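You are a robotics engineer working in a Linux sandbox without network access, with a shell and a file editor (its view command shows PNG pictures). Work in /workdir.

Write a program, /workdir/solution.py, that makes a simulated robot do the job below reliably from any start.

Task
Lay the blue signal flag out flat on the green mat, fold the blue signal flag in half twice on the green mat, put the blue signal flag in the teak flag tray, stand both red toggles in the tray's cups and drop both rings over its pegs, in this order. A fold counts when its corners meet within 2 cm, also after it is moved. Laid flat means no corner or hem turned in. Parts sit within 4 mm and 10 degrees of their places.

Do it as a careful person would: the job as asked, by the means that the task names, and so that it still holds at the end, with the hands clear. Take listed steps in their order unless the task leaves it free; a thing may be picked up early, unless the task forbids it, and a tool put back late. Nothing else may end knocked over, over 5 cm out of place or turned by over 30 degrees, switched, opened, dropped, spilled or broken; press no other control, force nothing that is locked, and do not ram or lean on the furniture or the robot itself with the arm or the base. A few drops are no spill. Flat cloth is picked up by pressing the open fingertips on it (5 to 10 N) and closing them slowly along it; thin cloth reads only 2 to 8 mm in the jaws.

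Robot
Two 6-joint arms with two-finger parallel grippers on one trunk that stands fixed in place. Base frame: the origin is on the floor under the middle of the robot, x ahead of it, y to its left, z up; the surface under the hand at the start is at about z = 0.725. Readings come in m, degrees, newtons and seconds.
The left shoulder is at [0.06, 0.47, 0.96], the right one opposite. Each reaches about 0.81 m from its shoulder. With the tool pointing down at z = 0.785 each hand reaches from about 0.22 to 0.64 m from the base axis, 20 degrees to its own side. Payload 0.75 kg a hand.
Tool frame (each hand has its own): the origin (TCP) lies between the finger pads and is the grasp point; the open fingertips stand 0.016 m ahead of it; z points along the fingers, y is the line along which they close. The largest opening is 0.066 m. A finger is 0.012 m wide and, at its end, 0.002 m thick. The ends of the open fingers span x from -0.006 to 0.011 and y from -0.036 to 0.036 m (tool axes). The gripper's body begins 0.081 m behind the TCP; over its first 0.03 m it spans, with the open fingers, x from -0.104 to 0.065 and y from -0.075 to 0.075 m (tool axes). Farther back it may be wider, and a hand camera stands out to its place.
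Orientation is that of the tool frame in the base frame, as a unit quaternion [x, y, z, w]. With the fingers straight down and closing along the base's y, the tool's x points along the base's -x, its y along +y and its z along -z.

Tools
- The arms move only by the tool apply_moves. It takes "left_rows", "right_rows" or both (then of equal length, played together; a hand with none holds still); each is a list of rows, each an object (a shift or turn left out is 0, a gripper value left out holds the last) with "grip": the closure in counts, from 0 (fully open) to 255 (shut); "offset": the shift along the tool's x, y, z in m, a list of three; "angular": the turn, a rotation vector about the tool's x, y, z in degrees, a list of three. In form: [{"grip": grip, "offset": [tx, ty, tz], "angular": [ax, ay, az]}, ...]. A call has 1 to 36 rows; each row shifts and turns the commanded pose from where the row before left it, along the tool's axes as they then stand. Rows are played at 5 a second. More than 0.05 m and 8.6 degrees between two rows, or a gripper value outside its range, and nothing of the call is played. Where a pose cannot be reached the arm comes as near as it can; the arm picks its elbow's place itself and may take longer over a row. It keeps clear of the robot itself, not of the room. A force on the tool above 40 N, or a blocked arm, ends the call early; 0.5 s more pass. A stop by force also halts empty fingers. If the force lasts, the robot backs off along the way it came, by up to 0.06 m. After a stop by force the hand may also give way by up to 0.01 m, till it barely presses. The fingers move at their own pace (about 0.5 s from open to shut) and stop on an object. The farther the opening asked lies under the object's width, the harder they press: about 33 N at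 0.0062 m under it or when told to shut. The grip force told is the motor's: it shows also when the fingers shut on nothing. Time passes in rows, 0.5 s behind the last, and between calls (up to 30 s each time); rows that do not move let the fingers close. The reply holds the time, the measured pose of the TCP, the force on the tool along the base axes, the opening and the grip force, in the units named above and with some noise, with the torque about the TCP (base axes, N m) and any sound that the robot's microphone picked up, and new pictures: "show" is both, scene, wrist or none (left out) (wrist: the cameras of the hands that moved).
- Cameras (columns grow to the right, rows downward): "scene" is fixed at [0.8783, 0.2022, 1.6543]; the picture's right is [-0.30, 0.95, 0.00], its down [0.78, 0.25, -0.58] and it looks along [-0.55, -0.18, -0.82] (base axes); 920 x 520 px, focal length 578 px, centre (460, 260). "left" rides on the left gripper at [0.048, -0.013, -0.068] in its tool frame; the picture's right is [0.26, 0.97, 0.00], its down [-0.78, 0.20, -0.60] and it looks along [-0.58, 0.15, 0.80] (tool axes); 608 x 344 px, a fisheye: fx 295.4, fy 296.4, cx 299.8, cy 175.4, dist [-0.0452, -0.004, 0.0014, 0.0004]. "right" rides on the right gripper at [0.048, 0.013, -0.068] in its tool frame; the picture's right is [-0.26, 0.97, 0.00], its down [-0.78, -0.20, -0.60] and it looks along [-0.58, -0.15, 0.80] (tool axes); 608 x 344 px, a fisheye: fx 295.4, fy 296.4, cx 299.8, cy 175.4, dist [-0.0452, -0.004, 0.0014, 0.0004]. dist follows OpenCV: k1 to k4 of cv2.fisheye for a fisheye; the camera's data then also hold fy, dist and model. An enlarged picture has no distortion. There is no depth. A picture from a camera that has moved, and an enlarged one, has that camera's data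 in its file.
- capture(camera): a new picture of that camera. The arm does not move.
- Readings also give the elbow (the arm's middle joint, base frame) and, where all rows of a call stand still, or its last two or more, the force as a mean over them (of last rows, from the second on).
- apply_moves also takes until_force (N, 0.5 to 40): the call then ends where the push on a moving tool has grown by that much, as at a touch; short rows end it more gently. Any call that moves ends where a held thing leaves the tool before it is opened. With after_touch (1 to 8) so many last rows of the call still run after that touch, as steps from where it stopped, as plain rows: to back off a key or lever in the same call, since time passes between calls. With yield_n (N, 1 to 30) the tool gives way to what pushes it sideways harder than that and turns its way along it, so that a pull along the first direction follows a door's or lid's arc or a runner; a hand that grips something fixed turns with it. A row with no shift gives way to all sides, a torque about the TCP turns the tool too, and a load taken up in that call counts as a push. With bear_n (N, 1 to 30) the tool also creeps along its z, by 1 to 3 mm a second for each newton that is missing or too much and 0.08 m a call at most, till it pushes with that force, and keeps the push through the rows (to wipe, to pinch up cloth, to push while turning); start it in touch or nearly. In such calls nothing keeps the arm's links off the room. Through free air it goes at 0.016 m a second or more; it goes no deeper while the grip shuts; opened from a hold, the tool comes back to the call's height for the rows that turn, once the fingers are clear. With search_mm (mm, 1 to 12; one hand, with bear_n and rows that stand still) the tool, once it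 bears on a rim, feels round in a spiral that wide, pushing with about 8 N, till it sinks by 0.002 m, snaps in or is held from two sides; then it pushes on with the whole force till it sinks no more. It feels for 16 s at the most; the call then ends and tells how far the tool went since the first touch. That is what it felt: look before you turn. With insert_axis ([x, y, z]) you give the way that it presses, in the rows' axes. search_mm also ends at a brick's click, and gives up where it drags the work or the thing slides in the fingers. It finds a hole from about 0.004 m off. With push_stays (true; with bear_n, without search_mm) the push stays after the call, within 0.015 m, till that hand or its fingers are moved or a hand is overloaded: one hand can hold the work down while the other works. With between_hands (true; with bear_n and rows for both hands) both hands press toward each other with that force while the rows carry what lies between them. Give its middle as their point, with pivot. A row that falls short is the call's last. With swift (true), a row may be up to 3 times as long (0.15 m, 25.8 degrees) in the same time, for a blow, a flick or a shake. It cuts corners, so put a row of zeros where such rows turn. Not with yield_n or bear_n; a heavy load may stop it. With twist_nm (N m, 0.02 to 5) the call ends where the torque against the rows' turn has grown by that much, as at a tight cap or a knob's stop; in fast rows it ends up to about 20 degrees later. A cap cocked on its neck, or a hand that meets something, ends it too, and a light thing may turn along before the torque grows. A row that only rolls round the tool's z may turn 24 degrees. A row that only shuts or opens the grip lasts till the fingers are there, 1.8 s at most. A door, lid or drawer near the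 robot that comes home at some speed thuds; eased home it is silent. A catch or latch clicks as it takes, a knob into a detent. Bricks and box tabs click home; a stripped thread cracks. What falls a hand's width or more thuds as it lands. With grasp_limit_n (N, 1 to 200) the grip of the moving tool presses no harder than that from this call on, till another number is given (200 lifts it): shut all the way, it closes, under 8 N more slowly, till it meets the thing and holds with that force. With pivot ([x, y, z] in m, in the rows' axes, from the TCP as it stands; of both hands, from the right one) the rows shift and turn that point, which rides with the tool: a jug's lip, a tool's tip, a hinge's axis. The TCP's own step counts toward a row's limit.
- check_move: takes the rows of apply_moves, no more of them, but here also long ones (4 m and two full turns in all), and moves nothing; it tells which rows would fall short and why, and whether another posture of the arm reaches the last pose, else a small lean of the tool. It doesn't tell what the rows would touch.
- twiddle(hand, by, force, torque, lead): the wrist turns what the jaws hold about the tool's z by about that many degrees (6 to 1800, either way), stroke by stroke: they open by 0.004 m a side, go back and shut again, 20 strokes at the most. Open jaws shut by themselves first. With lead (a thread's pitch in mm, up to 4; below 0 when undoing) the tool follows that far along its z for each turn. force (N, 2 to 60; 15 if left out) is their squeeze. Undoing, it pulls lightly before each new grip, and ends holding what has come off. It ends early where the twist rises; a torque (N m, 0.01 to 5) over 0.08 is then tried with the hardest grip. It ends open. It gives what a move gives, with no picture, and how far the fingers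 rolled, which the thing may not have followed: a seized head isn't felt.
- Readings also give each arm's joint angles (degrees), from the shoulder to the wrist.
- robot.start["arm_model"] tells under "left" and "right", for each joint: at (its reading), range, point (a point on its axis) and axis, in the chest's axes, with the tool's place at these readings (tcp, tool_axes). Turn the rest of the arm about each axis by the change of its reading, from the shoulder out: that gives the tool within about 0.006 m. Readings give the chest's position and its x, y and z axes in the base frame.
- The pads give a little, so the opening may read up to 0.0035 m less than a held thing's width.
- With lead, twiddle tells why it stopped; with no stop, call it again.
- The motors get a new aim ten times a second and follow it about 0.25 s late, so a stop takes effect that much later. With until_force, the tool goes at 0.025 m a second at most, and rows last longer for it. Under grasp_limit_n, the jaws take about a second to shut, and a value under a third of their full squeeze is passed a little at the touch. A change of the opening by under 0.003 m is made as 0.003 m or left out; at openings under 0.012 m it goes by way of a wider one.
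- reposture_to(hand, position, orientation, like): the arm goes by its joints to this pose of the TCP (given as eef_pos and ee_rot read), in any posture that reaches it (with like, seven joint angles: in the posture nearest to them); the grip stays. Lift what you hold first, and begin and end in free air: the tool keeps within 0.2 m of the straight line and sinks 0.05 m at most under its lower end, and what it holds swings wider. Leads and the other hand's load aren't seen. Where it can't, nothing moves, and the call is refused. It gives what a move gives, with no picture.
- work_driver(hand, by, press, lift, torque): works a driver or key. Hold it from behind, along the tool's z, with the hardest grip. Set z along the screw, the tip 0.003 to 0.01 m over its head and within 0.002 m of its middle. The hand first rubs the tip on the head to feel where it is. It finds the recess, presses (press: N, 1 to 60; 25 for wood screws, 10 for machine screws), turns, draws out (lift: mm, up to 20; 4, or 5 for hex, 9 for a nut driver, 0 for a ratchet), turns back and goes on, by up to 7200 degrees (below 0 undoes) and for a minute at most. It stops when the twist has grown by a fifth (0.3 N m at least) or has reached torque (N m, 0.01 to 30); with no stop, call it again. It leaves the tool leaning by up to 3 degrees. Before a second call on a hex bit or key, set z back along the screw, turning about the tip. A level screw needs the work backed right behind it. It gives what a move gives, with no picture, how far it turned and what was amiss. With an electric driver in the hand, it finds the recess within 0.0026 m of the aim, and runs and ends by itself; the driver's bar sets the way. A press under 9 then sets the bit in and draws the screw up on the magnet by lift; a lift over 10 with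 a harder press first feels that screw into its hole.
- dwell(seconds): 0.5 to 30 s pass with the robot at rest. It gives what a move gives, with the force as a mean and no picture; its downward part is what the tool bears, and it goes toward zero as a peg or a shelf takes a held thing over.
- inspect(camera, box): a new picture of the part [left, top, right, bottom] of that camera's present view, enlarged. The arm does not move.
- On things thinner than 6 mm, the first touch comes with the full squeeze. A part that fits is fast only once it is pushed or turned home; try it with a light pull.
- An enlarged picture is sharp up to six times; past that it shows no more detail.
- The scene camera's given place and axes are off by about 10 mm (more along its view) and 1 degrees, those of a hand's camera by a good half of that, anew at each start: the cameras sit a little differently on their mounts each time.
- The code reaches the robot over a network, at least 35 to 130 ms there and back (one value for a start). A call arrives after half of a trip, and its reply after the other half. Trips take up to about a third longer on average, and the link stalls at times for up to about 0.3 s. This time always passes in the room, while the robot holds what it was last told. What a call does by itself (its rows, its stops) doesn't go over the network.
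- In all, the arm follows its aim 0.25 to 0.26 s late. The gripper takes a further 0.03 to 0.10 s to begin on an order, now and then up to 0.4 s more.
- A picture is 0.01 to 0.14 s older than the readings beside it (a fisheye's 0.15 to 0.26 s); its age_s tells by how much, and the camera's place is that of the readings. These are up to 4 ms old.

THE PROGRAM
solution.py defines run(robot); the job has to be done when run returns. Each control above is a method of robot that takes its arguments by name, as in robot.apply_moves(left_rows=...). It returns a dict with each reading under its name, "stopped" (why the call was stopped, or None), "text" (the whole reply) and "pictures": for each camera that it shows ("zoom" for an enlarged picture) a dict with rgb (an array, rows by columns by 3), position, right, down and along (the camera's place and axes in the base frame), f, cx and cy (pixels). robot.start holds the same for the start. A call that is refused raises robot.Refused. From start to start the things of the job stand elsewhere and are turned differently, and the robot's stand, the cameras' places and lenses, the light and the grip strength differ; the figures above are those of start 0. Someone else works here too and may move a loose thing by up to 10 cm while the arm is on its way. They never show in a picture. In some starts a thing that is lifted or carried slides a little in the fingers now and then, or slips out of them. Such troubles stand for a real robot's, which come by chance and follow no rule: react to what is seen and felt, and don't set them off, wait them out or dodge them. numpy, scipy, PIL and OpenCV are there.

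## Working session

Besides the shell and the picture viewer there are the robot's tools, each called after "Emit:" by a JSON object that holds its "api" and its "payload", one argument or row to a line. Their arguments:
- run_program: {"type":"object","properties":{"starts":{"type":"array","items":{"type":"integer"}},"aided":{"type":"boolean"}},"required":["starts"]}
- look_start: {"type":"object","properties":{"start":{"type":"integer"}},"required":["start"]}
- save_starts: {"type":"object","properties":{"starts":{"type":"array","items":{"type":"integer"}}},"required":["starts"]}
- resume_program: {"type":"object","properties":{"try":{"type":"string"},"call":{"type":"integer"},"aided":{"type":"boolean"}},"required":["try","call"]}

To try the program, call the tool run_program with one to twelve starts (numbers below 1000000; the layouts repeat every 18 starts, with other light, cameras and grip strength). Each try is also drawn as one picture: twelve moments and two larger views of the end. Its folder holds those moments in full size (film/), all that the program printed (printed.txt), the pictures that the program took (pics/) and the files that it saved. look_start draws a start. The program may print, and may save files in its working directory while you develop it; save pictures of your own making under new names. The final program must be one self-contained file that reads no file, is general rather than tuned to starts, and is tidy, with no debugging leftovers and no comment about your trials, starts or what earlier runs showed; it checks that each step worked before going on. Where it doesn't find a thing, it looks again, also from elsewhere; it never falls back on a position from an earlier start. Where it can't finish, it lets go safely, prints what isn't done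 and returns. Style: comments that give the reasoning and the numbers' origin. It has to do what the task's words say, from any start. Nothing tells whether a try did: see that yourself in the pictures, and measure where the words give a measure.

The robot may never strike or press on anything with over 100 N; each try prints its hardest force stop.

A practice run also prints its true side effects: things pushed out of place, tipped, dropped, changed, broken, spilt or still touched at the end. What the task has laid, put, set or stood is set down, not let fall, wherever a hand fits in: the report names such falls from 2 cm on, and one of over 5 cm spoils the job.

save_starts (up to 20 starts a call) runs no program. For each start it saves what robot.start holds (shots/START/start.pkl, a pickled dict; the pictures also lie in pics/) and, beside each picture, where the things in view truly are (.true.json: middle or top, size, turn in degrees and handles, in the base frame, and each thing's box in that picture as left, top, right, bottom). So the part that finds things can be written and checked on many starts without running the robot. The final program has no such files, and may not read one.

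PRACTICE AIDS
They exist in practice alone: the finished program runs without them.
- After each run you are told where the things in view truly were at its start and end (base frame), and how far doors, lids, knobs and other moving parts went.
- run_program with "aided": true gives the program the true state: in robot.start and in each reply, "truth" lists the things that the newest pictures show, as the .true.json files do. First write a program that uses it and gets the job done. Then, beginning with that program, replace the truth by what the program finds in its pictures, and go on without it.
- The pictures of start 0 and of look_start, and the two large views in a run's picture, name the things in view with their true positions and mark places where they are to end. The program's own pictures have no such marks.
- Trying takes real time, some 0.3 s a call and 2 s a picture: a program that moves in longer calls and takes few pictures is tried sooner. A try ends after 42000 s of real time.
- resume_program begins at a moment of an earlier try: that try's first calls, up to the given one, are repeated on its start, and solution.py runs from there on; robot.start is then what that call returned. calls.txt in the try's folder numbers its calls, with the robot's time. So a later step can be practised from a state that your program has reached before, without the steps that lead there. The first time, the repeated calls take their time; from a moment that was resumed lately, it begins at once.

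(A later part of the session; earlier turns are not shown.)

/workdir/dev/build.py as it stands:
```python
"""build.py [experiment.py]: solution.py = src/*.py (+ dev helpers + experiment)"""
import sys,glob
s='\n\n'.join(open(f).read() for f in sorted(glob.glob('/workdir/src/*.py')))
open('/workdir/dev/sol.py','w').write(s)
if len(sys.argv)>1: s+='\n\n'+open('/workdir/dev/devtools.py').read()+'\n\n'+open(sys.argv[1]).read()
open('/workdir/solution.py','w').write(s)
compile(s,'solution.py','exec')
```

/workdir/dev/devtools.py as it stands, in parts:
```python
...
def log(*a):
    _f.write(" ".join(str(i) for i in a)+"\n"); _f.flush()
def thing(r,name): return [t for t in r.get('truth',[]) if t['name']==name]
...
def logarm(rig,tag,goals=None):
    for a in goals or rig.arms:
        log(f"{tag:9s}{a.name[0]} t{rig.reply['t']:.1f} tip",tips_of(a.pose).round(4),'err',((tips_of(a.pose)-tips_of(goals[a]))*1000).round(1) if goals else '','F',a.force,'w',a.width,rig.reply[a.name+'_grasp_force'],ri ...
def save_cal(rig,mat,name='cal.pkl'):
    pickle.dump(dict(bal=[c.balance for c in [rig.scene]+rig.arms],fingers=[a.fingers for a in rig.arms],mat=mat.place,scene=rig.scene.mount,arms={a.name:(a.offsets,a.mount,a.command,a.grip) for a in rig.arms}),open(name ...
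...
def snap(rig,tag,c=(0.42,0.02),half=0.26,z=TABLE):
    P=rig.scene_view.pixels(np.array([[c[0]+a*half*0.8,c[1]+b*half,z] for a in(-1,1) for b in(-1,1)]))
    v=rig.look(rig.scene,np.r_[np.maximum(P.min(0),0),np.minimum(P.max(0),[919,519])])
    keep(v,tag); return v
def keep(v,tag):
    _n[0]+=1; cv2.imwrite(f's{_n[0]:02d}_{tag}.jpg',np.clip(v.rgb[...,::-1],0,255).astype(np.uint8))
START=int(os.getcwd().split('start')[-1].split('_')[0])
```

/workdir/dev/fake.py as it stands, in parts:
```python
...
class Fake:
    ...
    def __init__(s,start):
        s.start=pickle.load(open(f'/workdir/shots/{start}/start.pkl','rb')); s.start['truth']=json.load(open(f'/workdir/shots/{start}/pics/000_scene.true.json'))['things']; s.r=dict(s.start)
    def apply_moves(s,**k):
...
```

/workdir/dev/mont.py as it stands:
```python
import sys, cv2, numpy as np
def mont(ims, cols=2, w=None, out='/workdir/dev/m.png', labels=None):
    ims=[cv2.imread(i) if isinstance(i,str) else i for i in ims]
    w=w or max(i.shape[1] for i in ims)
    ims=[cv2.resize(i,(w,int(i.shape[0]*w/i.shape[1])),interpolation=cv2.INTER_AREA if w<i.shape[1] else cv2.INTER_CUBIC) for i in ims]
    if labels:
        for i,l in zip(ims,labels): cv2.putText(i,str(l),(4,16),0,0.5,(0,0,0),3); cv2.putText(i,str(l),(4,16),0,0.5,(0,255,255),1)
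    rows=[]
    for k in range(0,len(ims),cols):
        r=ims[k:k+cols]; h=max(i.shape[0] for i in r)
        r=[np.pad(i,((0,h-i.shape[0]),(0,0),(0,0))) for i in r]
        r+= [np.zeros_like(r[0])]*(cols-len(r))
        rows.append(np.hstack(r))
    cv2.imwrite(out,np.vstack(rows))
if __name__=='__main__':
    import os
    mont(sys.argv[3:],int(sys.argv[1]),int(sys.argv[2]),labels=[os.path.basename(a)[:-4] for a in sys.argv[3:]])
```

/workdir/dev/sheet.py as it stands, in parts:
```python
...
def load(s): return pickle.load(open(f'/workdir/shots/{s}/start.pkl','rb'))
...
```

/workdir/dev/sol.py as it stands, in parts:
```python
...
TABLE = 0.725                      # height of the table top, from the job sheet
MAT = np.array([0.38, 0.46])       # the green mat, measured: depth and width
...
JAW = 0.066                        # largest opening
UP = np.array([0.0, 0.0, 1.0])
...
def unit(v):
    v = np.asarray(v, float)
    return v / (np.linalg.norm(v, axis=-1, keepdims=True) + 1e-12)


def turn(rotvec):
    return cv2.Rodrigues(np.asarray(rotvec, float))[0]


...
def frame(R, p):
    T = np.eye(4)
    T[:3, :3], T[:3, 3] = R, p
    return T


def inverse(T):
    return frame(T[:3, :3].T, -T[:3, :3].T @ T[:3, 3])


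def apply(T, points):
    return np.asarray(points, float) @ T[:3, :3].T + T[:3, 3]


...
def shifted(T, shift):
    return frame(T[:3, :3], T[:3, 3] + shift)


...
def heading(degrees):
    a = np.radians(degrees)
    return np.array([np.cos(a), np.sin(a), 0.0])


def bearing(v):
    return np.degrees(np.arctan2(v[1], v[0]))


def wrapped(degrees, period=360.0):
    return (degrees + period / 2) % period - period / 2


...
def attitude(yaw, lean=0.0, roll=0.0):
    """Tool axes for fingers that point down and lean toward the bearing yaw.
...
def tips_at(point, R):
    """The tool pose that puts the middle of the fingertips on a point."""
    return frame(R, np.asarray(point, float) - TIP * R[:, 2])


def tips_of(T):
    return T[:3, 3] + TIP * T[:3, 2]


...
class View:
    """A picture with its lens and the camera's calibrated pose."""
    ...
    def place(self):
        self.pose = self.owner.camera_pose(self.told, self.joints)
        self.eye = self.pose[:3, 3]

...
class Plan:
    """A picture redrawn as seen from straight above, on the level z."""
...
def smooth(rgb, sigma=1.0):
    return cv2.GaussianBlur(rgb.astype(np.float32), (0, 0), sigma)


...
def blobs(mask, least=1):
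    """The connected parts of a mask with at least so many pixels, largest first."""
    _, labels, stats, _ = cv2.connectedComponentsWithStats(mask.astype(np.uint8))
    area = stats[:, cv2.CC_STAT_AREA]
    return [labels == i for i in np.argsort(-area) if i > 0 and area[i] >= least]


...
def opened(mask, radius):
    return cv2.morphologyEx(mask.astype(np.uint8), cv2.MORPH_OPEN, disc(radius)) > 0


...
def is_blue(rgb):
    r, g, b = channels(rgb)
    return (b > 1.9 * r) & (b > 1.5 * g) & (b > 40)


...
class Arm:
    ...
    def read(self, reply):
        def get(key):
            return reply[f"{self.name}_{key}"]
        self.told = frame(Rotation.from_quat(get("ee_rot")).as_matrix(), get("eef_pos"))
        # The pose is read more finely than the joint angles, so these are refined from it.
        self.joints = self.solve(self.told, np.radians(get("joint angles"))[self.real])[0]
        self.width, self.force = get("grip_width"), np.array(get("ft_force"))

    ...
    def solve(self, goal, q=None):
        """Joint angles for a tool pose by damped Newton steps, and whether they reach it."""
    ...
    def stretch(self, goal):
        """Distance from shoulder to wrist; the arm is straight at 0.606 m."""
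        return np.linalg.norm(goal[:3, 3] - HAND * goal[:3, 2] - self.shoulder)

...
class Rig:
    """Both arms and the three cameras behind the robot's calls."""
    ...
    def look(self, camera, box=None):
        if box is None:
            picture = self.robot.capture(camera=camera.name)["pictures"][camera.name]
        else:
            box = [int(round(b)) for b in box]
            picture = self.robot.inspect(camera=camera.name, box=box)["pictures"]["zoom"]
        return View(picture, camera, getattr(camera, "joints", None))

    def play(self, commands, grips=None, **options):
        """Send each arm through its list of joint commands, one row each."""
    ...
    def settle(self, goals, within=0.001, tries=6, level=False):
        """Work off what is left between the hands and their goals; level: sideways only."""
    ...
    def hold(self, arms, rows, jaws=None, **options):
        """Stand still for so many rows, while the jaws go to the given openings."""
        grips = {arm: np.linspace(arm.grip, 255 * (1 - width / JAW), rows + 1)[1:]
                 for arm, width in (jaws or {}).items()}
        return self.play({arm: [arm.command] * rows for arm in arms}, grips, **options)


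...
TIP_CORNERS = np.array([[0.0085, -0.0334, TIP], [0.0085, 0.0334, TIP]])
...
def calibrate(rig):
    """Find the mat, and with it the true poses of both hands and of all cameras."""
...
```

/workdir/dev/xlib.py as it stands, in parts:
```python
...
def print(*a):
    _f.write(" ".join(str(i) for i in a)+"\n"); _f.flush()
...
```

View /workdir/dev/m.png

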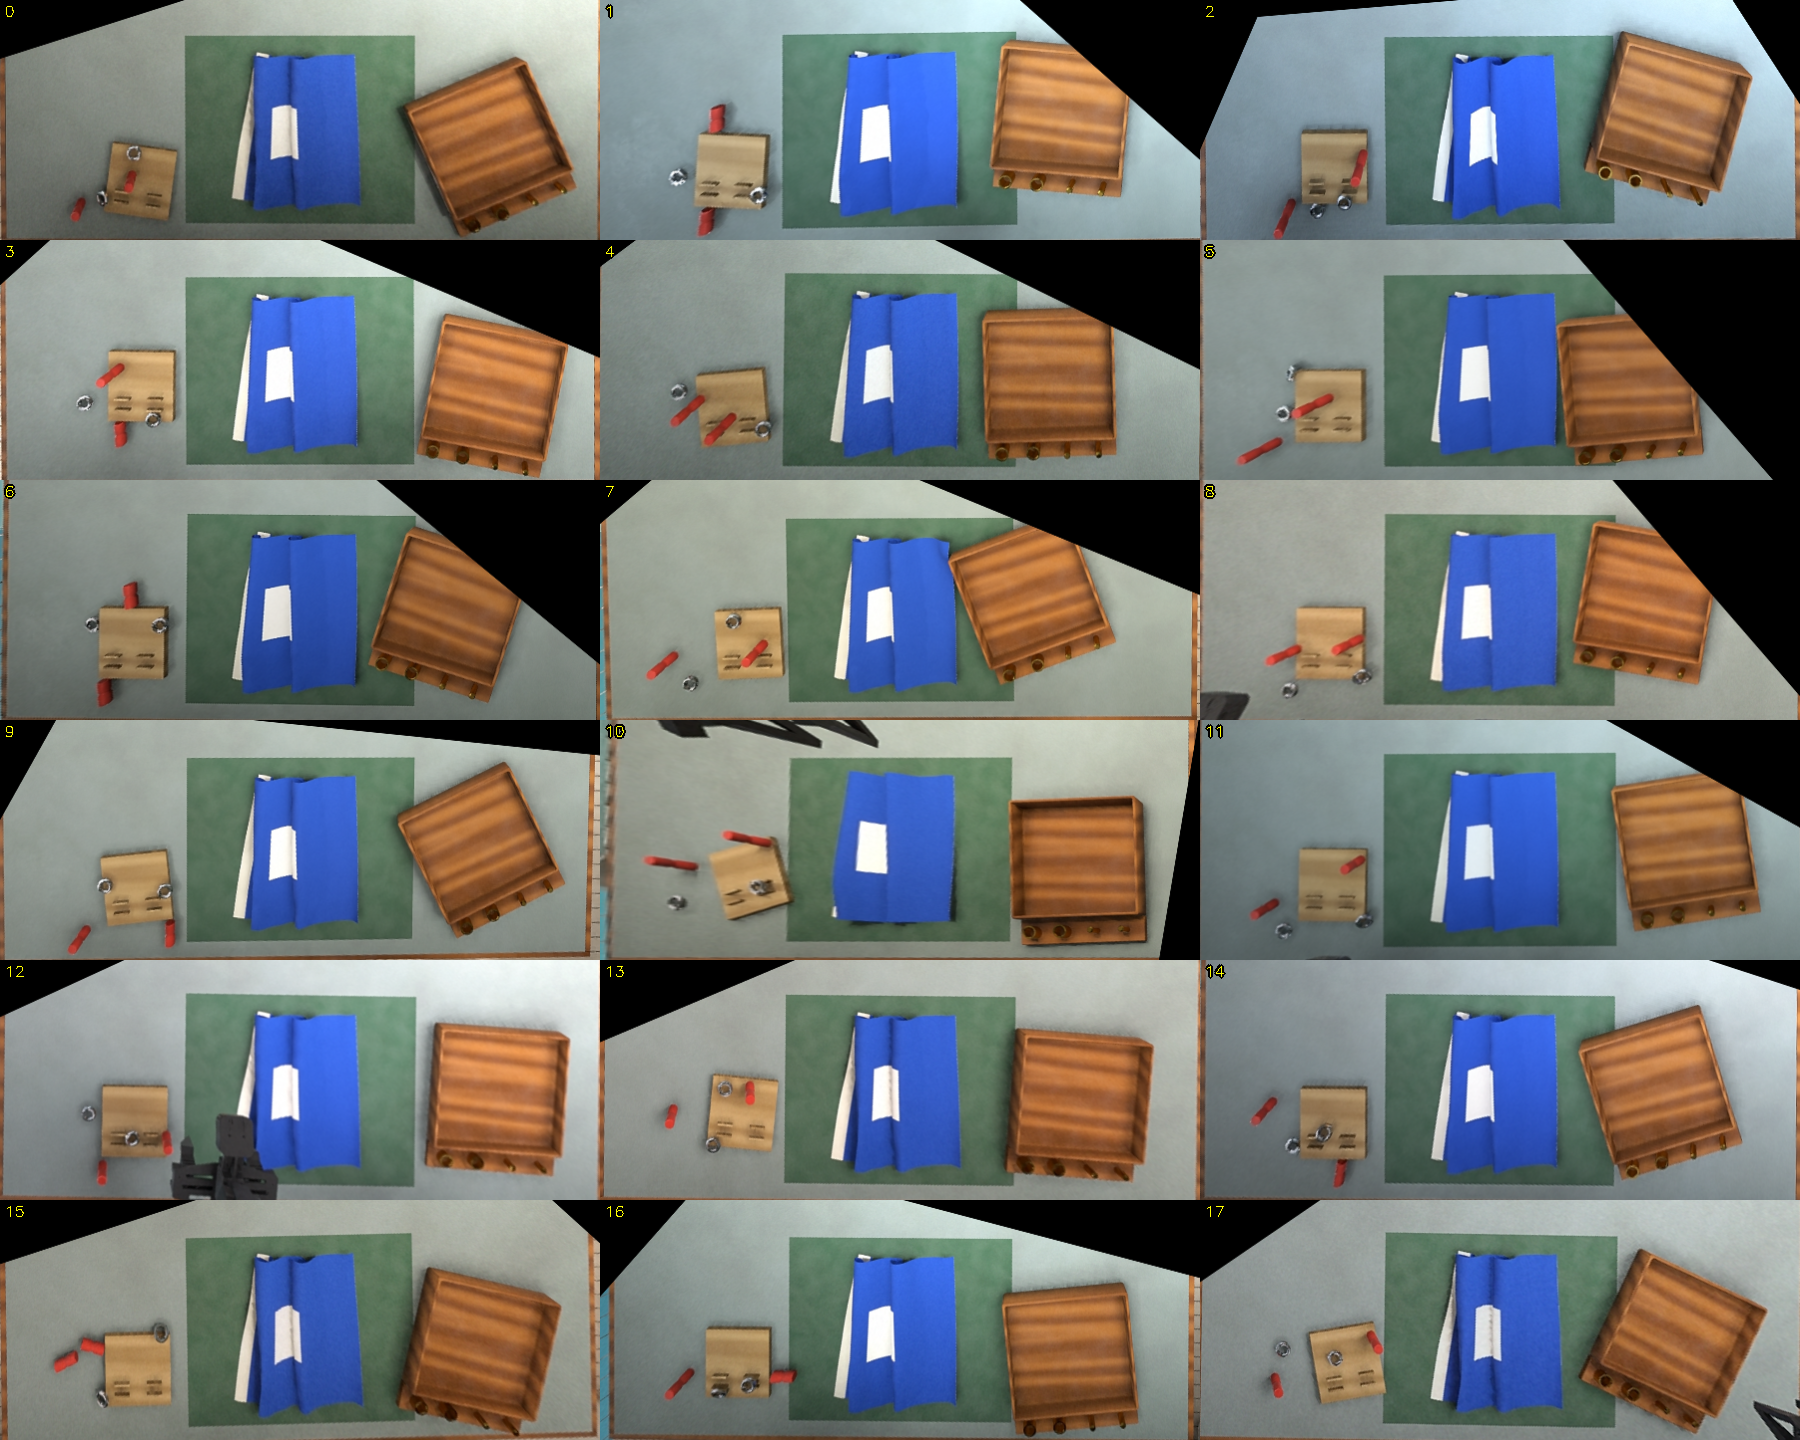

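```bash
cd /workdir; cat > src/40_touch.py <<'E'
# ---------------------------------------------------------------- handling cloth

def lifted(poses, height):
    return {arm: shifted(T, UP * height) for arm, T in poses.items()}


def press(rig, goals, force, opening=JAW, clear=0.005, within=0.0012):
    """Set the fingertips down on their goals, from so far above, and bear on them."""
    rig.move(lifted(goals, clear + 0.025), 0.2, jaws={arm: opening for arm in goals})
    rig.move(lifted(goals, clear), 0.05, free=False)
    logarm(rig,'down',lifted(goals,clear))
    rig.settle(lifted(goals, clear), within, tries=3, level=True)
    rig.move(lifted(goals, 0.0005), 0.03, free=False)
    logarm(rig,'touch',goals)
    bear(rig, {arm: force for arm in goals})
    logarm(rig,'bear',goals)


def bear(rig, forces):
    """Push straight down until each hand feels its force."""
    asked = dict(forces)
    for _ in range(4):
        rig.run({arm: [arm.joints] * 2 for arm in forces}, rest=1,
                push={arm: -UP * f for arm, f in asked.items()})
        # On the way down the joints' friction adds about 2 N to the reading.
        felt = {arm: arm.force[2] - 2.0 for arm in forces}
        log('   felt',[round(f,1) for f in felt.values()],[round(f,1) for f in asked.values()])
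        if all(-0.2 < felt[arm] / f - 1 < 0.5 for arm, f in forces.items()):
            return
        for arm, f in forces.items():
            asked[arm] = np.clip(asked[arm] + 0.5 * (f - felt[arm]), 0.6 * f, 1.6 * f)


def pinch(rig, arms):
    """Shut the jaws along the cloth. Steps of 12 mm are slow enough and keep the grip firm."""
    widest = max(arm.width for arm in arms)
    widths = [w for w in (0.052, 0.04, 0.028, 0.016) if w < widest - 0.005] + [0, 0]
    rig.play({arm: [arm.command] * len(widths) for arm in arms},
             {arm: [255 * (1 - w / JAW) for w in widths] for arm in arms})
    logarm(rig,'shut',{a:a.pose for a in arms})


def drag(rig, goals, force, speed=0.05):
    """Slide the bearing fingertips to new places; the cloth goes with them."""
    push = {arm: force * (0.5 * unit((tips_of(T) - tips_of(arm.pose)) * [1, 1, 0]) - UP)
            for arm, T in goals.items()}
    rig.move({arm: tips_at(at(tips_of(T), tips_of(arm.pose)[2]), T[:3, :3])
              for arm, T in goals.items()}, speed, push=push)
    logarm(rig,'drag',goals)


class Bar:
    """The hands that hold one fold, moved as if they were joined by a bar."""

    def __init__(self, poses, way):
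        self.poses, self.way = poses, way
        self.middle = at(np.mean([tips_of(T) for T in poses.values()], axis=0), TABLE)

    def at(self, xy, height, swing=0.0, tilt=0.0):
        """Poses with the bar swung about the vertical, and the fingers tilted to trail."""
        R = turn(UP * np.radians(swing)) @ turn(np.cross(UP, self.way) * np.radians(tilt))
        move = frame(R, at(xy, TABLE + height)) @ frame(np.eye(3), -self.middle)
        return {arm: move @ T for arm, T in self.poses.items()}

    def path(self, stations):
        poses = [self.at(*s) for s in stations]
        return {arm: [p[arm] for p in poses] for arm in self.poses}
E
cat > dev/x6.py <<'E'
V=START//18
def corners(rig,off): return np.c_[np.array(thing(rig.reply,'blue signal flag')[0]['own_corners'])[:,:2]+off,np.full(4,TABLE)]
def gaps(rig,tag):
    f=thing(rig.reply,'blue signal flag')
    if not f: return
    f=f[0]; C=np.array(f['own_corners']); D=np.linalg.norm(C[:,None]-C,axis=2)*1000
    log('   GAPS',tag,'t',rig.reply['t'],C.tolist(),'open',f['lies_open'],'top',f['top_z'],'| 03',((C[3]-C[0])*1000).round(),'12',((C[2]-C[1])*1000).round(),'01',((C[1]-C[0])*1000).round(),'max',D.max().round())
VIEWS=[]
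def pack(v): return dict(rgb=np.clip(v.rgb,0,255).astype(np.uint8),focal=v.focal,centre=v.centre,dist=v.dist,pose=v.pose)
def shot(rig,tag,c=(0.42,0.0),half=0.27):
    v=snap(rig,tag,c,half); VIEWS.append((tag,'scene',pack(v),thing(rig.reply,'blue signal flag'))); return v
def wrist(rig,arm,tag):
    v=rig.look(arm); keep(v,tag+arm.name[0]); VIEWS.append((tag,arm.name,pack(v),thing(rig.reply,'blue signal flag'))); return v
def viewpoint(arm,target,dist,yaw,lean):
    R=attitude(yaw,lean); d=R@unit([-0.36,arm.side*0.15,0.92]); return frame(R,target-d*dist-R@np.array([0.048,-arm.side*0.013,-0.068]))
def park(a): return frame(attitude(0),[0.27,a.side*0.42,0.93])
def check(paths,tag):
    for a,P in paths.items():
        q=a.joints; out=[]
        for T in P:
            q,ok=a.solve(T,q); out.append(f"{a.stretch(T):.3f}{'' if ok else '!!'}({np.degrees(q[3]):.0f},{np.degrees(q[4]):.0f},{np.degrees(q[5]):.0f})")
        log('   reach',tag,a.name[0],*out)
def release(rig,arms,way):
    rig.hold(arms,1,jaws={a:0.02 for a in arms})
    rig.move({a:[shifted(a.pose,way*0.04+UP*0.012),shifted(a.pose,way*0.045+UP*0.07)] for a in arms},0.08)
def run(robot):
    try: run2(robot)
    finally: pickle.dump(VIEWS,open('views.pkl','wb'))
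def run2(robot):
    rig=Rig(robot); L,R=rig.arms
    mat=calibrate(rig); save_cal(rig,mat); rig.scene_view=View(robot.start['pictures']['scene'],rig.scene)
    off=mat.place[:2]-thing(robot.start,'green mat')[0]['top'][:2]; log('V',V,'mat',mat.place,off)
    C=corners(rig,off); my=mat.place[1]
    eL=unit(C[3]-C[0]); eR=unit(C[2]-C[1]); s=0.125; F=7
    pL=C[0]+s*eL+0.012*np.cross(eL,UP); pR=C[1]+s*eR-0.02*np.cross(eR,UP)
    G={L:tips_at(pL,attitude(bearing(eL)-90,10)),R:tips_at(pR,attitude(bearing(eR)+90,10))}
    rig.move(lifted(G,0.08),0.22)
    press(rig,G,F,within=0.004)
    W=0.374
    iL=(tips_of(L.pose)-C[0])@np.cross(eL,UP); iR=-(tips_of(R.pose)-C[1])@np.cross(eR,UP)
    G={L:tips_at([0.405-0.15+s,my+W/2-iL,TABLE],attitude(-90,10)),R:tips_at([0.405-0.15+s,my-W/2+iR,TABLE],attitude(90,10))}
    drag(rig,G,F); gaps(rig,'drag')
    rig.move({a:shifted(a.pose,UP*0.06) for a in rig.arms}); gaps(rig,'FLAT')
    C=corners(rig,off)
    if np.linalg.norm(C[3]-C[2])<0.368:
        eL=unit(C[1]-C[0])@turn(-UP*np.pi/2); u=np.cross(UP,eL)
        G={L:tips_at(C[3]-0.06*eL-0.008*u,attitude(-90,10)),R:tips_at(C[2]-0.06*eL+0.02*u,attitude(90,10))}
        press(rig,G,F,within=0.004,clear=0.01)
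        drag(rig,{L:shifted(L.pose,u*((C[0]-C[3])@u-0.002)),R:R.pose},F)
        rig.move({a:shifted(a.pose,UP*0.06) for a in rig.arms}); gaps(rig,'FLAT2')
    shot(rig,'flat')
    # fold 1
    C=corners(rig,off); mL=(C[0]+C[3])/2; mR=(C[1]+C[2])/2; u=unit(mL-mR); way=np.cross(UP,u)
    inset=0.018; bias=0.002
    G={L:tips_at(mL-inset*u-bias*way,attitude(bearing(-u),10)),R:tips_at(mR+inset*u-bias*way,attitude(bearing(u),10))}
    press(rig,G,6); pinch(rig,[L,R]); gaps(rig,'shut')
    bar=Bar(G,way); sw=wrapped(180-bearing(way)); l=0.117; extra=[0.07,0.10][V%2]; e=np.array([0.285,my]); w=np.array([-1,0]); s0=e-w*(l+extra)
    P=bar.path([(bar.middle,0.04),(bar.middle,l+0.035),(s0,l+0.035,sw,15),(s0+w*0.03,l-0.005,sw,15),(e,0.008,sw,35)]); check(P,'f1')
    rig.move(P,0.08); gaps(rig,'laid')
    release(rig,[L,R],at(w,0)); gaps(rig,'FOLD1')
    rig.move({a:shifted(a.pose,[0.02,a.side*0.1,0.08]) for a in rig.arms},0.2); shot(rig,'fold1')
    # fold 2
    ccw=V<8; far,near=(L,R) if ccw else (R,L); sg=1 if ccw else -1
    F2=[10,14][V//2%2]
    C=corners(rig,off); mL=(C[0]+C[3])/2; mR=(C[1]+C[2])/2; u=unit(mL-mR); a0=np.cross(u,UP); hem=(mL+mR)/2
    G={far:tips_at(hem-a0*0.018,attitude(bearing(a0),0)),near:tips_at(hem-a0*0.122,attitude(bearing(a0),28))}
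    check({a:[T] for a,T in G.items()},'pinch2')
    rig.move({far:shifted(G[far],UP*0.07+u*sg*0.1),near:shifted(G[near],UP*0.07-u*sg*0.1)},0.2)
    rig.move(lifted(G,0.06),0.15)
    press(rig,G,F2,clear=0.012); pinch(rig,[L,R]); gaps(rig,'shut2'); shot(rig,'shut2')
    bar=Bar(G,u*sg); sw=wrapped(180-bearing(u*sg)); l=0.157; extra=0.06; e=np.array([0.30,0.02*sg]); s0=e-w*(l+extra); m=bar.middle[:2]; m2=np.array([0.33,0.02*sg])
    st=[(m,0.04),(m2,l+0.02)]+[(m2+(0.02*k,0),l+0.03,sw*k/4,0) for k in range(1,5)]+[(s0,l+0.03,sw,30),(s0+w*0.03,l-0.005,sw,30),(e,0.010,sw,35)]
    P=bar.path(st); check(P,'f2')
    rig.move({a:p[:6] for a,p in P.items()},0.08); logarm(rig,'swung',{a:p[5] for a,p in P.items()}); gaps(rig,'swung'); shot(rig,'swung')
    rig.move({a:p[6:] for a,p in P.items()},0.08); logarm(rig,'laid2',{a:p[-1] for a,p in P.items()}); gaps(rig,'laid2')
    release(rig,[L,R],at(w,0)); gaps(rig,'FOLD2')
    rig.move({a:shifted(a.pose,[0.02,a.side*0.1,0.08]) for a in rig.arms},0.2)
    mid=at(e+(0.065,0),TABLE)
    rig.move({L:park(L),R:viewpoint(R,mid,0.3,-45,-15)},0.22,jaws={L:JAW,R:JAW},rest=2); gaps(rig,'rest'); shot(rig,'fold2',mid,0.17); v=wrist(rig,R,'fold2')
    p=Plan(v,mid,np.array([0.14,0.13]),TABLE+0.004); rgb=smooth(p.rgb); m=is_blue(rgb)|((rgb.min(2)>120)&(np.abs(apply(inverse(mat.pose),p.points)[...,:2])<MAT/2-0.004).all(2))
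    m=blobs(opened(m,2))[0]; Q=cv2.boxPoints(cv2.minAreaRect(p.points[m][:,:2].astype(np.float32))); log('quarter',Q.tolist())
    Q=np.c_[Q,np.full(4,TABLE)]
    def corner(sx,sy): return Q[np.argmax(Q[:,0]*sx+Q[:,1]*sy)]
    nr,nl,fr,fl=corner(-1,-1),corner(-1,1),corner(1,-1),corner(1,1)
    t=thing(robot.start,'teak flag tray inside')[0]; log(t); tc=at(np.array(t.get('centre',t.get('top')))[:2]+off,0.731); ty=thing(robot.start,'teak flag tray')[0]['yaw']+90
    A=heading(ty); Lf=heading(ty+90)
    mode=['Clow','Cfull','Bedge','Balong','Clow','Cfull','Bedge','Balong','Aedge','Aalong','Aedge','Aalong'][V%12]; log('mode',mode)
    def go(stations,R0,pull0,speed=0.07):
        P=[tips_at(p,turn(UP*np.radians(wrapped(b-pull0)))@R0) for p,b in stations]; check({R:P},'carry'); rig.move({R:P},speed)
    if mode[0]=='C':
        b=unit(unit(fr-nr)+unit(nl-nr)); d=0.027 if V<4 else 0.037
        T=tips_at(nr+b*d,attitude(bearing(b),0)); rig.move({R:shifted(T,UP*0.08)},0.2)
        press(rig,{R:T},4 if V<4 else 10,clear=0.015,within=0.003); pinch(rig,[R]); gaps(rig,'shut3')
        diag=unit(0.19*A+0.15*Lf); end=tc-0.082*A-0.085*Lf; p0=tips_of(T); pull0=bearing(-unit(fl-nr)); pe=bearing(-diag)
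        if mode=='Clow':
            go([(p0+UP*0.02,pull0),(at(tc+0.06*A+0.16*Lf,0.785),ty-80),(at(tc+0.065*A+0.05*Lf,0.785),ty-100)],T[:3,:3],pull0); gaps(rig,'mid'); shot(rig,'mid',(0.42,-0.15))
            go([(at(end+0.12*diag,0.77),pe),(end+UP*0.008,pe)],T[:3,:3],pull0)
        else:
            go([(at(p0+0.1*unit(fl-nr),TABLE+0.12),pull0),(at(p0+0.12*unit(fl-nr),TABLE+0.27),pull0),(at(end+0.23*diag,TABLE+0.27),pe)],T[:3,:3],pull0,0.1); gaps(rig,'mid'); shot(rig,'mid',(0.42,-0.15))
            go([(at(end+0.21*diag,0.731+0.2),pe),(end+UP*0.008,pe)],T[:3,:3],pull0)
        out=-diag*0.0
    else:
        a,b=(nr,fr) if mode[0]=='B' else (nl,nr); n=np.cross(unit(b-a),UP); em=(a+b)/2; pull0=bearing(n)
        if mode[1:]=='edge': T=tips_at(em-n*0.022,attitude(pull0+90 if mode[0]=='B' else pull0-90,0,3 if mode[0]=='A' else -3)); log('tips z',apply(T,TIP_CORNERS),n)
        else: T=tips_at(em-n*0.016,attitude(pull0+180,0))
        rig.move({R:shifted(T,UP*0.08)},0.2)
        press(rig,{R:T},10 if V<4 or V in(8,9) else 16,clear=0.015,within=0.003); pinch(rig,[R]); gaps(rig,'shut3')
        p0=tips_of(T); end=tc-0.085*Lf; pe=ty-90
        st=[(p0+UP*0.02,pull0)]
        if mode[0]=='A': st+=[(p0+[-0.01,-0.06,0.025],-110)]
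        go(st+[(at(tc+0.18*Lf,0.78),pe),(at(tc+0.06*Lf,0.78),pe)],T[:3,:3],pull0); gaps(rig,'mid'); shot(rig,'mid',(0.42,-0.15))
        go([(at(end+0.03*Lf,0.76),pe),(end+UP*0.008,pe)],T[:3,:3],pull0)
    gaps(rig,'in'); rig.hold([R],1,jaws={R:0.025}); rig.move({R:shifted(R.pose,UP*0.08)},0.08)
    rig.move({R:viewpoint(R,tc,0.3,ty,-15)},0.22,jaws={R:JAW},rest=2); gaps(rig,'TRAY'); wrist(rig,R,'tray')
E
python3 dev/build.py dev/x6.py; cat > /tmp/p.py <<'E'
import re
s=open('/workdir/dev/fake.py').read()
s=s.replace("s.r=dict(s.start)","s.r=dict(s.start); s.n=0")
open('/workdir/dev/fake.py','w').write(s)
E
python3 - <<'E'
import json
for t in json.load(open('/workdir/shots/0/pics/000_scene.true.json'))['things'][:5]: print(t)
E
python3 dev/fake.py 0 | tail -3; grep -v settle /tmp/fake_start0/log.txt | grep "reach\|tips z" | cut -c1-260
```

```text
{'name': 'blue signal flag', 'centre': [0.416, 0.02, 0.732], 'corners': [[0.566, 0.097, 0.725], [0.277, 0.141, 0.725], [0.268, -0.113, 0.736], [0.568, -0.105, 0.725]], 'top_z': 0.755, 'own_corners': [[0.277, 0.141, 0.725], [0.268, -0.113, 0.736], [0.568, -0.105, 0.725], [0.572, 0.09, 0.727]], 'lies_open': 0.63, 'box': [342, 249, 524, 425]}
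{'name': 'green mat', 'top': [0.415, 0.005, 0.725], 'size': [0.46, 0.38], 'yaw': -90.0}
{'name': 'teak flag tray inside', 'top': [0.408, -0.359, 0.731], 'size': [0.238, 0.223], 'yaw': -66.0}
{'name': 'teak flag tray', 'centre': [0.385, -0.369, 0.741], 'size': [0.25, 0.285, 0.032], 'yaw': -66.0, 'tilt': 0, 'foot_top_z': [0.725, 0.757], 'box': [172, 203, 323, 335]}
{'name': 'flag toggle', 'centre': [0.268, 0.445, 0.747], 'size': [0.018, 0.018, 0.045], 'yaw': 27.0, 'tilt': 0, 'foot_top_z': [0.725, 0.77], 'box': [681, 312, 700, 333]}
unreachable right [0.3794 0.0339 0.9262]
unreachable right [0.3794 0.0339 0.9262]
t 106.09999999999985
   reach f1 l 0.497(10,51,-55) 0.514(8,66,-52) 0.503(-3,52,-47) 0.474(-5,44,-43) 0.353(-83,29,56)
   reach f1 r 0.496(9,50,-50) 0.513(8,65,-48) 0.510(-4,53,-46) 0.481(-5,45,-42) 0.362(-80,30,53)
   reach pinch2 l 0.579(0,71,52)
   reach pinch2 r 0.501(-37,49,100)
   reach f2 l 0.579(0,75,52) 0.577(0,88,53) 0.573(0,88,73) 0.566(0,86,94) 0.559(0,85,116) 0.556(0,84,139) 0.547(-25,61,148) 0.521(-29,54,155) 0.417!!(-57,41,175)
   reach f2 r 0.499(-35,53,97) 0.525(-29,71,87) 0.480(-27,54,63) 0.455(-13,40,26) 0.464(11,41,-21) 0.506(24,55,-57) 0.508(5,30,-58) 0.480(2,22,-54) 0.368(-129,23,94)
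   reach carry r 0.457(0,49,11) 0.442(-0,52,-83) 0.430(-0,50,-78)
   reach carry r 0.380(-0,42,-45) 0.308(-0,29,-61)
```

```bash
cd /workdir; python3 - <<'E'
s=open('src/40_touch.py').read()
s=s.replace('''    rig.move(lifted(goals, clear + 0.025), 0.2''','''    goals = {arm: resting(T) for arm, T in goals.items()}
    rig.move(lifted(goals, clear + 0.025), 0.2''')
s=s.replace('''def press(''','''def resting(T):
    """The pose raised so that the lowest edge of leaning fingertips is where their middle was."""
    return shifted(T, -UP * min(x * T[2, 0] for x in (-0.0035, 0.0085)))


def press(''')
s=s.replace("swing=0.0, tilt=0.0):","swing=0.0, tilt=0.0, lean=0.0):")
s=s.replace("return {arm: move @ T for arm, T in self.poses.items()}","""more = turn([0, -np.radians(lean), 0])
        return {arm: move @ tips_at(tips_of(T), T[:3, :3] @ more) for arm, T in self.poses.items()}""")
open('src/40_touch.py','w').write(s)
s=open('dev/x6.py').read()
s=s.replace("l+0.03,sw*k/4,0)","l+0.03,sw*k/4,0,-3*k)").replace("(s0,l+0.03,sw,30),(s0+w*0.03,l-0.005,sw,30),(e,0.010,sw,35)","(s0,l+0.03,sw,25,-12),(s0+w*0.03,l-0.005,sw,25,-12),(e,0.010,sw,32,-12)")
s=s.replace("viewpoint(R,mid,0.3,-45,-15)","viewpoint(R,mid,0.27,50,0)")
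open('dev/x6.py','w').write(s)
E
python3 dev/build.py dev/x6.py; for s in 0 144; do python3 dev/fake.py $s | tail -3; grep -v settle /tmp/fake_start$s/log.txt | grep "reach f2\|tips z" | cut -c1-260; done;  python3 dev/fake.py 36 | tail -1; grep -A2 "tips z" /tmp/fake_start36/log.txt;  grep -A2 "tips z" /tmp/fake_start144/log.txt
```

```text
unreachable left [0.2632 0.0806 0.7563]
unreachable left [0.2498 0.0809 0.7602]
t 103.09999999999998
   reach f2 l 0.579(0,75,52) 0.577(0,88,53) 0.576(3,90,72) 0.564(6,85,91) 0.545(9,78,111) 0.523(9,69,133) 0.530(-10,50,136) 0.500(-13,42,141) 0.378!!(-75,25,175)
   reach f2 r 0.499(-35,53,97) 0.525(-29,71,87) 0.488(-23,56,59) 0.477(-9,49,22) 0.497(5,55,-16) 0.540(12,68,-46) 0.547(-7,50,-45) 0.519(-10,42,-40) 0.403(-75,24,44)
unreachable right [ 0.4496 -0.4314  0.8359]
unreachable right [ 0.4493 -0.4315  0.852 ]
t 108.40000000000002
   reach f2 r 0.586(0,77,56) 0.574(0,87,56) 0.574(3,89,74) 0.562(6,85,93) 0.544(8,78,112) 0.523(9,69,133) 0.530(-10,50,136) 0.501(-13,42,141) 0.379!!(-75,25,175)
   reach f2 l 0.480(-37,48,96) 0.517(-29,68,85) 0.484(-22,54,56) 0.476(-8,49,19) 0.497(6,55,-18) 0.540(12,68,-46) 0.547(-7,50,-45) 0.519(-10,42,-40) 0.403(-75,24,44)
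tips z [[ 0.355  -0.0184  0.7233]
t 102.29999999999994
tips z [[ 0.3915 -0.1214  0.7267]
 [ 0.3915 -0.0546  0.7233]] [ 0. -1.  0.]
down     r t83.0 tip [ 0.4004 -0.087   0.7408] err [0.4 1.  0.8] F [-0.3  0.1  0.4] w 0.066 0.1 
tips z [[ 0.355  -0.0184  0.7233]
 [ 0.2884 -0.0139  0.7267]] [-0.9978  0.0665  0.    ]
down     r t82.8 tip [ 0.3282 -0.0041  0.7446] err [6.  3.6 4.6] F [-0.3  0.1  0.4] w 0.066 0.1 
```

```bash
cd /workdir; python3 - <<'E'
s=open('dev/x6.py').read()
s=s.replace("attitude(pull0+90 if mode[0]=='B' else pull0-90,0,3 if mode[0]=='A' else -3)","attitude(pull0+90,0,3)")
s=s.replace("sw=wrapped(180-bearing(u*sg)); l=0.157; extra=0.06; e=np.array([0.30,0.02*sg]);","sw=wrapped(180-15*sg-bearing(u*sg)); w=heading(180-15*sg)[:2]; l=0.157; extra=0.06; e=np.array([0.31,0.035*sg]);")
s=s.replace("(e,0.010,sw,32,-12)","(e,0.010,sw,30,-10)").replace("mid=at(e+(0.065,0),TABLE)","mid=at(e-0.065*w,TABLE)")
s=s.replace("np.array([0.14,0.13])","np.array([0.15,0.14])")
open('dev/x6.py','w').write(s)
E
python3 dev/build.py dev/x6.py; for s in 0 18 36 54 144 162; do python3 dev/fake.py $s | tail -2; grep -v settle /tmp/fake_start$s/log.txt | grep -A1 "reach f2 l\|tips z" | cut -c1-260|tail -4; done
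```

```text
unreachable left [0.277  0.1053 0.7604]
t 101.5
   reach f2 l 0.579(0,75,52) 0.577(0,88,53) 0.580(3,91,68) 0.574(6,88,84) 0.560(9,83,100) 0.543(11,75,116) 0.565(-1,56,116) 0.532(-2,45,118) 0.366!!(-84,14,175)
   reach f2 r 0.499(-35,53,97) 0.525(-29,71,87) 0.495(-23,59,64) 0.483(-12,52,33) 0.494(-0,54,0) 0.524(7,63,-28) 0.521(-17,49,-24) 0.500(-21,43,-17) 0.437(-59,33,44)
unreachable right [ 0.5396 -0.2488  0.9139]
t 106.8
   reach f2 l 0.579(0,75,52) 0.577(0,88,53) 0.580(3,91,68) 0.574(6,88,84) 0.560(9,83,100) 0.543(11,75,116) 0.565(-1,56,116) 0.532(-2,45,118) 0.366!!(-84,14,175)
   reach f2 r 0.499(-35,53,97) 0.525(-29,71,87) 0.495(-23,59,64) 0.483(-12,52,33) 0.494(-0,54,0) 0.524(7,63,-28) 0.521(-17,49,-24) 0.500(-21,43,-17) 0.437(-59,33,44)
unreachable left [0.277  0.1053 0.7604]
t 101.89999999999996
   reach f2 r 0.499(-35,53,97) 0.525(-29,71,87) 0.495(-23,59,64) 0.483(-12,52,33) 0.494(-0,54,0) 0.524(7,63,-28) 0.521(-17,49,-24) 0.500(-21,43,-17) 0.437(-59,33,44)
--
tips z [[ 0.3975 -0.1411  0.7233]
 [ 0.4039 -0.0747  0.7267]] [-0.0959 -0.9954  0.    ]
unreachable left [0.277  0.1053 0.7604]
t 103.99999999999991
   reach f2 l 0.579(0,75,52) 0.577(0,88,53) 0.580(3,91,68) 0.574(6,88,84) 0.560(9,83,100) 0.543(11,75,116) 0.565(-1,56,116) 0.532(-2,45,118) 0.366!!(-84,14,175)
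   reach f2 r 0.499(-35,53,97) 0.525(-29,71,87) 0.495(-23,59,64) 0.483(-12,52,33) 0.494(-0,54,0) 0.524(7,63,-28) 0.521(-17,49,-24) 0.500(-21,43,-17) 0.437(-59,33,44)
unreachable right [ 0.277  -0.1052  0.7604]
t 108.0
swung    r t66.2 tip [ 0.4234 -0.0699  0.9256] err [-0.1  0.4 13.6] F [-0.3  0.1  0.4] w 0.0 0.1 
--
tips z [[ 0.2892  0.0028  0.7233]
 [ 0.3558 -0.0011  0.7267]] [-0.9983  0.0587  0.    ]
unreachable right [ 0.277  -0.1052  0.7604]
t 108.49999999999993
   reach f2 l 0.480(-37,48,96) 0.517(-29,68,85) 0.490(-23,57,61) 0.481(-12,51,31) 0.494(0,54,-1) 0.524(8,63,-28) 0.521(-17,49,-24) 0.500(-21,43,-17) 0.436(-59,33,44)
swung    r t67.3 tip [ 0.4234 -0.0699  0.9256] err [-0.1  0.4 13.6] F [-0.3  0.1  0.4] w 0.0 0.1 
```

```bash
cd /workdir; python3 - <<'E'
s=open('dev/x6.py').read()
s=s.replace("(e,0.010,sw,30,-10)","(e,0.010,sw,27,0)").replace("sw,25,-12)","sw,22,-4)").replace("0,-3*k)","0,-1*k)").replace("np.array([0.31,0.035*sg])","np.array([0.31,0.02*sg])")
s=s.replace("viewpoint(R,tc,0.3,ty,-15)","viewpoint(R,tc,0.28,ty,-10)").replace("TABLE+0.27","TABLE+0.245")
open('dev/x6.py','w').write(s)
E
python3 dev/build.py dev/x6.py; for s in 0 18 36 54 144 162; do python3 dev/fake.py $s | tail -2; grep -v settle /tmp/fake_start$s/log.txt | grep "reach f2\|carry" | cut -c1-260|tail -4; done
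```

```text
unreachable left [0.2702 0.0929 0.779 ]
t 101.49999999999999
   reach f2 l 0.579(0,75,52) 0.577(0,88,53) 0.578(1,89,69) 0.573(2,88,86) 0.566(3,85,103) 0.558(3,82,121) 0.599(-8,75,121) 0.566(-10,60,126) 0.412!!(-48,28,175)
   reach f2 r 0.499(-35,53,97) 0.525(-29,71,87) 0.490(-26,57,66) 0.469(-16,46,37) 0.471(-0,44,0) 0.497(13,51,-33) 0.493(-6,38,-34) 0.470(-11,31,-27) 0.390(-93,21,75)
   reach carry r 0.447(0,47,14) 0.442(-0,52,-84) 0.430(-0,50,-79)
   reach carry r 0.380(-0,42,-46) 0.308(-0,29,-62)
unreachable right [ 0.543  -0.2562  0.9144]
t 109.40000000000002
   reach f2 l 0.579(0,75,52) 0.577(0,88,53) 0.578(1,89,69) 0.573(2,88,86) 0.566(3,85,103) 0.558(3,82,121) 0.599(-8,75,121) 0.566(-10,60,126) 0.412!!(-48,28,175)
   reach f2 r 0.499(-35,53,97) 0.525(-29,71,87) 0.490(-26,57,66) 0.469(-16,46,37) 0.471(-0,44,0) 0.497(13,51,-33) 0.493(-6,38,-34) 0.470(-11,31,-27) 0.390(-93,21,75)
   reach carry r 0.554(0,76,11) 0.608!!(0,111,11) 0.514(-0,84,-36)
   reach carry r 0.484!!(-20,126,-79) 0.308!!(-85,126,-175)
unreachable left [0.2702 0.0929 0.779 ]
t 101.89999999999995
   reach f2 l 0.579(0,75,52) 0.577(0,88,53) 0.578(1,89,69) 0.573(2,88,86) 0.566(3,85,103) 0.558(3,82,121) 0.599(-8,75,121) 0.566(-10,60,126) 0.412!!(-48,28,175)
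   reach f2 r 0.499(-35,53,97) 0.525(-29,71,87) 0.490(-26,57,66) 0.469(-16,46,37) 0.471(-0,44,0) 0.497(13,51,-33) 0.493(-6,38,-34) 0.470(-11,31,-27) 0.390(-93,21,75)
   reach carry r 0.497(3,53,47) 0.387(4,43,16) 0.365(4,42,-2)
   reach carry r 0.379(4,41,-20) 0.388(4,40,-24)
unreachable left [0.2702 0.0929 0.779 ]
t 104.3999999999999
   reach f2 l 0.579(0,75,52) 0.577(0,88,53) 0.578(1,89,69) 0.573(2,88,86) 0.566(3,85,103) 0.558(3,82,121) 0.599(-8,75,121) 0.566(-10,60,126) 0.412!!(-48,28,175)
   reach f2 r 0.499(-35,53,97) 0.525(-29,71,87) 0.490(-26,57,66) 0.469(-16,46,37) 0.471(-0,44,0) 0.497(13,51,-33) 0.493(-6,38,-34) 0.470(-11,31,-27) 0.390(-93,21,75)
   reach carry r 0.501(-0,56,-41) 0.391(-0,45,-69) 0.366(-0,42,-87)
   reach carry r 0.376(-0,40,-105) 0.384(-0,38,-109)
unreachable right [ 0.2702 -0.0929  0.779 ]
t 108.59999999999997
   reach f2 r 0.586(0,77,56) 0.574(0,87,56) 0.576(1,89,71) 0.571(2,87,87) 0.565(3,85,104) 0.558(3,82,121) 0.599(-8,75,121) 0.567(-10,60,126) 0.412!!(-48,28,175)
   reach f2 l 0.480(-37,48,96) 0.517(-29,68,85) 0.485(-25,55,63) 0.467(-15,46,34) 0.471(1,44,-1) 0.497(13,51,-33) 0.493(-6,38,-34) 0.469(-11,31,-27) 0.389(-93,21,76)
   reach carry r 0.527(-3,59,156) 0.464(1,47,77) 0.387(4,43,16) 0.365(4,42,-2)
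   reach carry r 0.379(4,41,-20) 0.388(4,40,-24)
unreachable right [ 0.2702 -0.0929  0.779 ]
t 108.19999999999989
   reach f2 r 0.586(0,77,56) 0.574(0,87,56) 0.576(1,89,71) 0.571(2,87,87) 0.565(3,85,104) 0.558(3,82,121) 0.599(-8,75,121) 0.567(-10,60,126) 0.412!!(-48,28,175)
   reach f2 l 0.480(-37,48,96) 0.517(-29,68,85) 0.485(-25,55,63) 0.467(-15,46,34) 0.471(1,44,-1) 0.497(13,51,-33) 0.493(-6,38,-34) 0.469(-11,31,-27) 0.389(-93,21,76)
   reach carry r 0.529(0,61,64) 0.472(-0,51,-11) 0.391(-0,45,-69) 0.366(-0,42,-87)
   reach carry r 0.376(-0,40,-105) 0.384(-0,38,-109)
```

```bash
cd /workdir; for s in 0 18 108 126 180 198; do echo $s; grep "GAPS FOLD1\|flag FOLD1" runs/007_start$s/log.txt; done; python3 dev/mont.py 3 600 runs/007_start{0,18,108,126,180,198}/s03_fold1.jpg
```

```text
0
   flag FOLD1 [[0.433, 0.187, 0.731], [0.428, -0.185, 0.725], [0.448, -0.184, 0.725], [0.435, 0.183, 0.737]] open 0.46 top 0.74
   GAPS FOLD1 03 [ 2. -4.  6.] 12 [20.  1.  0.] 01 [  -5. -372.   -6.] 32 [  13. -367.  -12.]
18
   flag FOLD1 [[0.4, 0.167, 0.725], [0.402, -0.186, 0.728], [0.411, -0.175, 0.725], [0.441, 0.179, 0.732]] open 0.42 top 0.751
   GAPS FOLD1 03 [41. 12.  7.] 12 [ 9. 11. -3.] 01 [   2. -353.    3.] 32 [ -30. -354.   -7.]
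108
   flag FOLD1 [[0.423, 0.181, 0.73], [0.424, -0.187, 0.727], [0.431, -0.191, 0.725], [0.434, 0.175, 0.742]] open 0.44 top 0.746
   GAPS FOLD1 03 [11. -6. 12.] 12 [ 7. -4. -2.] 01 [   1. -368.   -3.] 32 [  -3. -366.  -17.]
126
   flag FOLD1 [[0.389, 0.178, 0.725], [0.42, -0.186, 0.725], [0.421, -0.19, 0.726], [0.44, 0.175, 0.733]] open 0.43 top 0.761
   GAPS FOLD1 03 [51. -3.  8.] 12 [ 1. -4.  1.] 01 [  31. -364.    0.] 32 [ -19. -365.   -7.]
180
   flag FOLD1 [[0.424, 0.188, 0.729], [0.393, -0.179, 0.727], [0.395, -0.169, 0.729], [0.434, 0.165, 0.753]] open 0.4 top 0.755
   GAPS FOLD1 03 [ 10. -23.  24.] 12 [ 2. 10.  2.] 01 [ -31. -367.   -2.] 32 [ -39. -334.  -24.]
198
   flag FOLD1 [[0.435, 0.163, 0.726], [0.391, -0.183, 0.731], [0.41, -0.175, 0.731], [0.433, 0.168, 0.752]] open 0.41 top 0.765
   GAPS FOLD1 03 [-2.  5. 26.] 12 [19.  8.  0.] 01 [ -44. -346.    5.] 32 [ -23. -343.  -21.]
```

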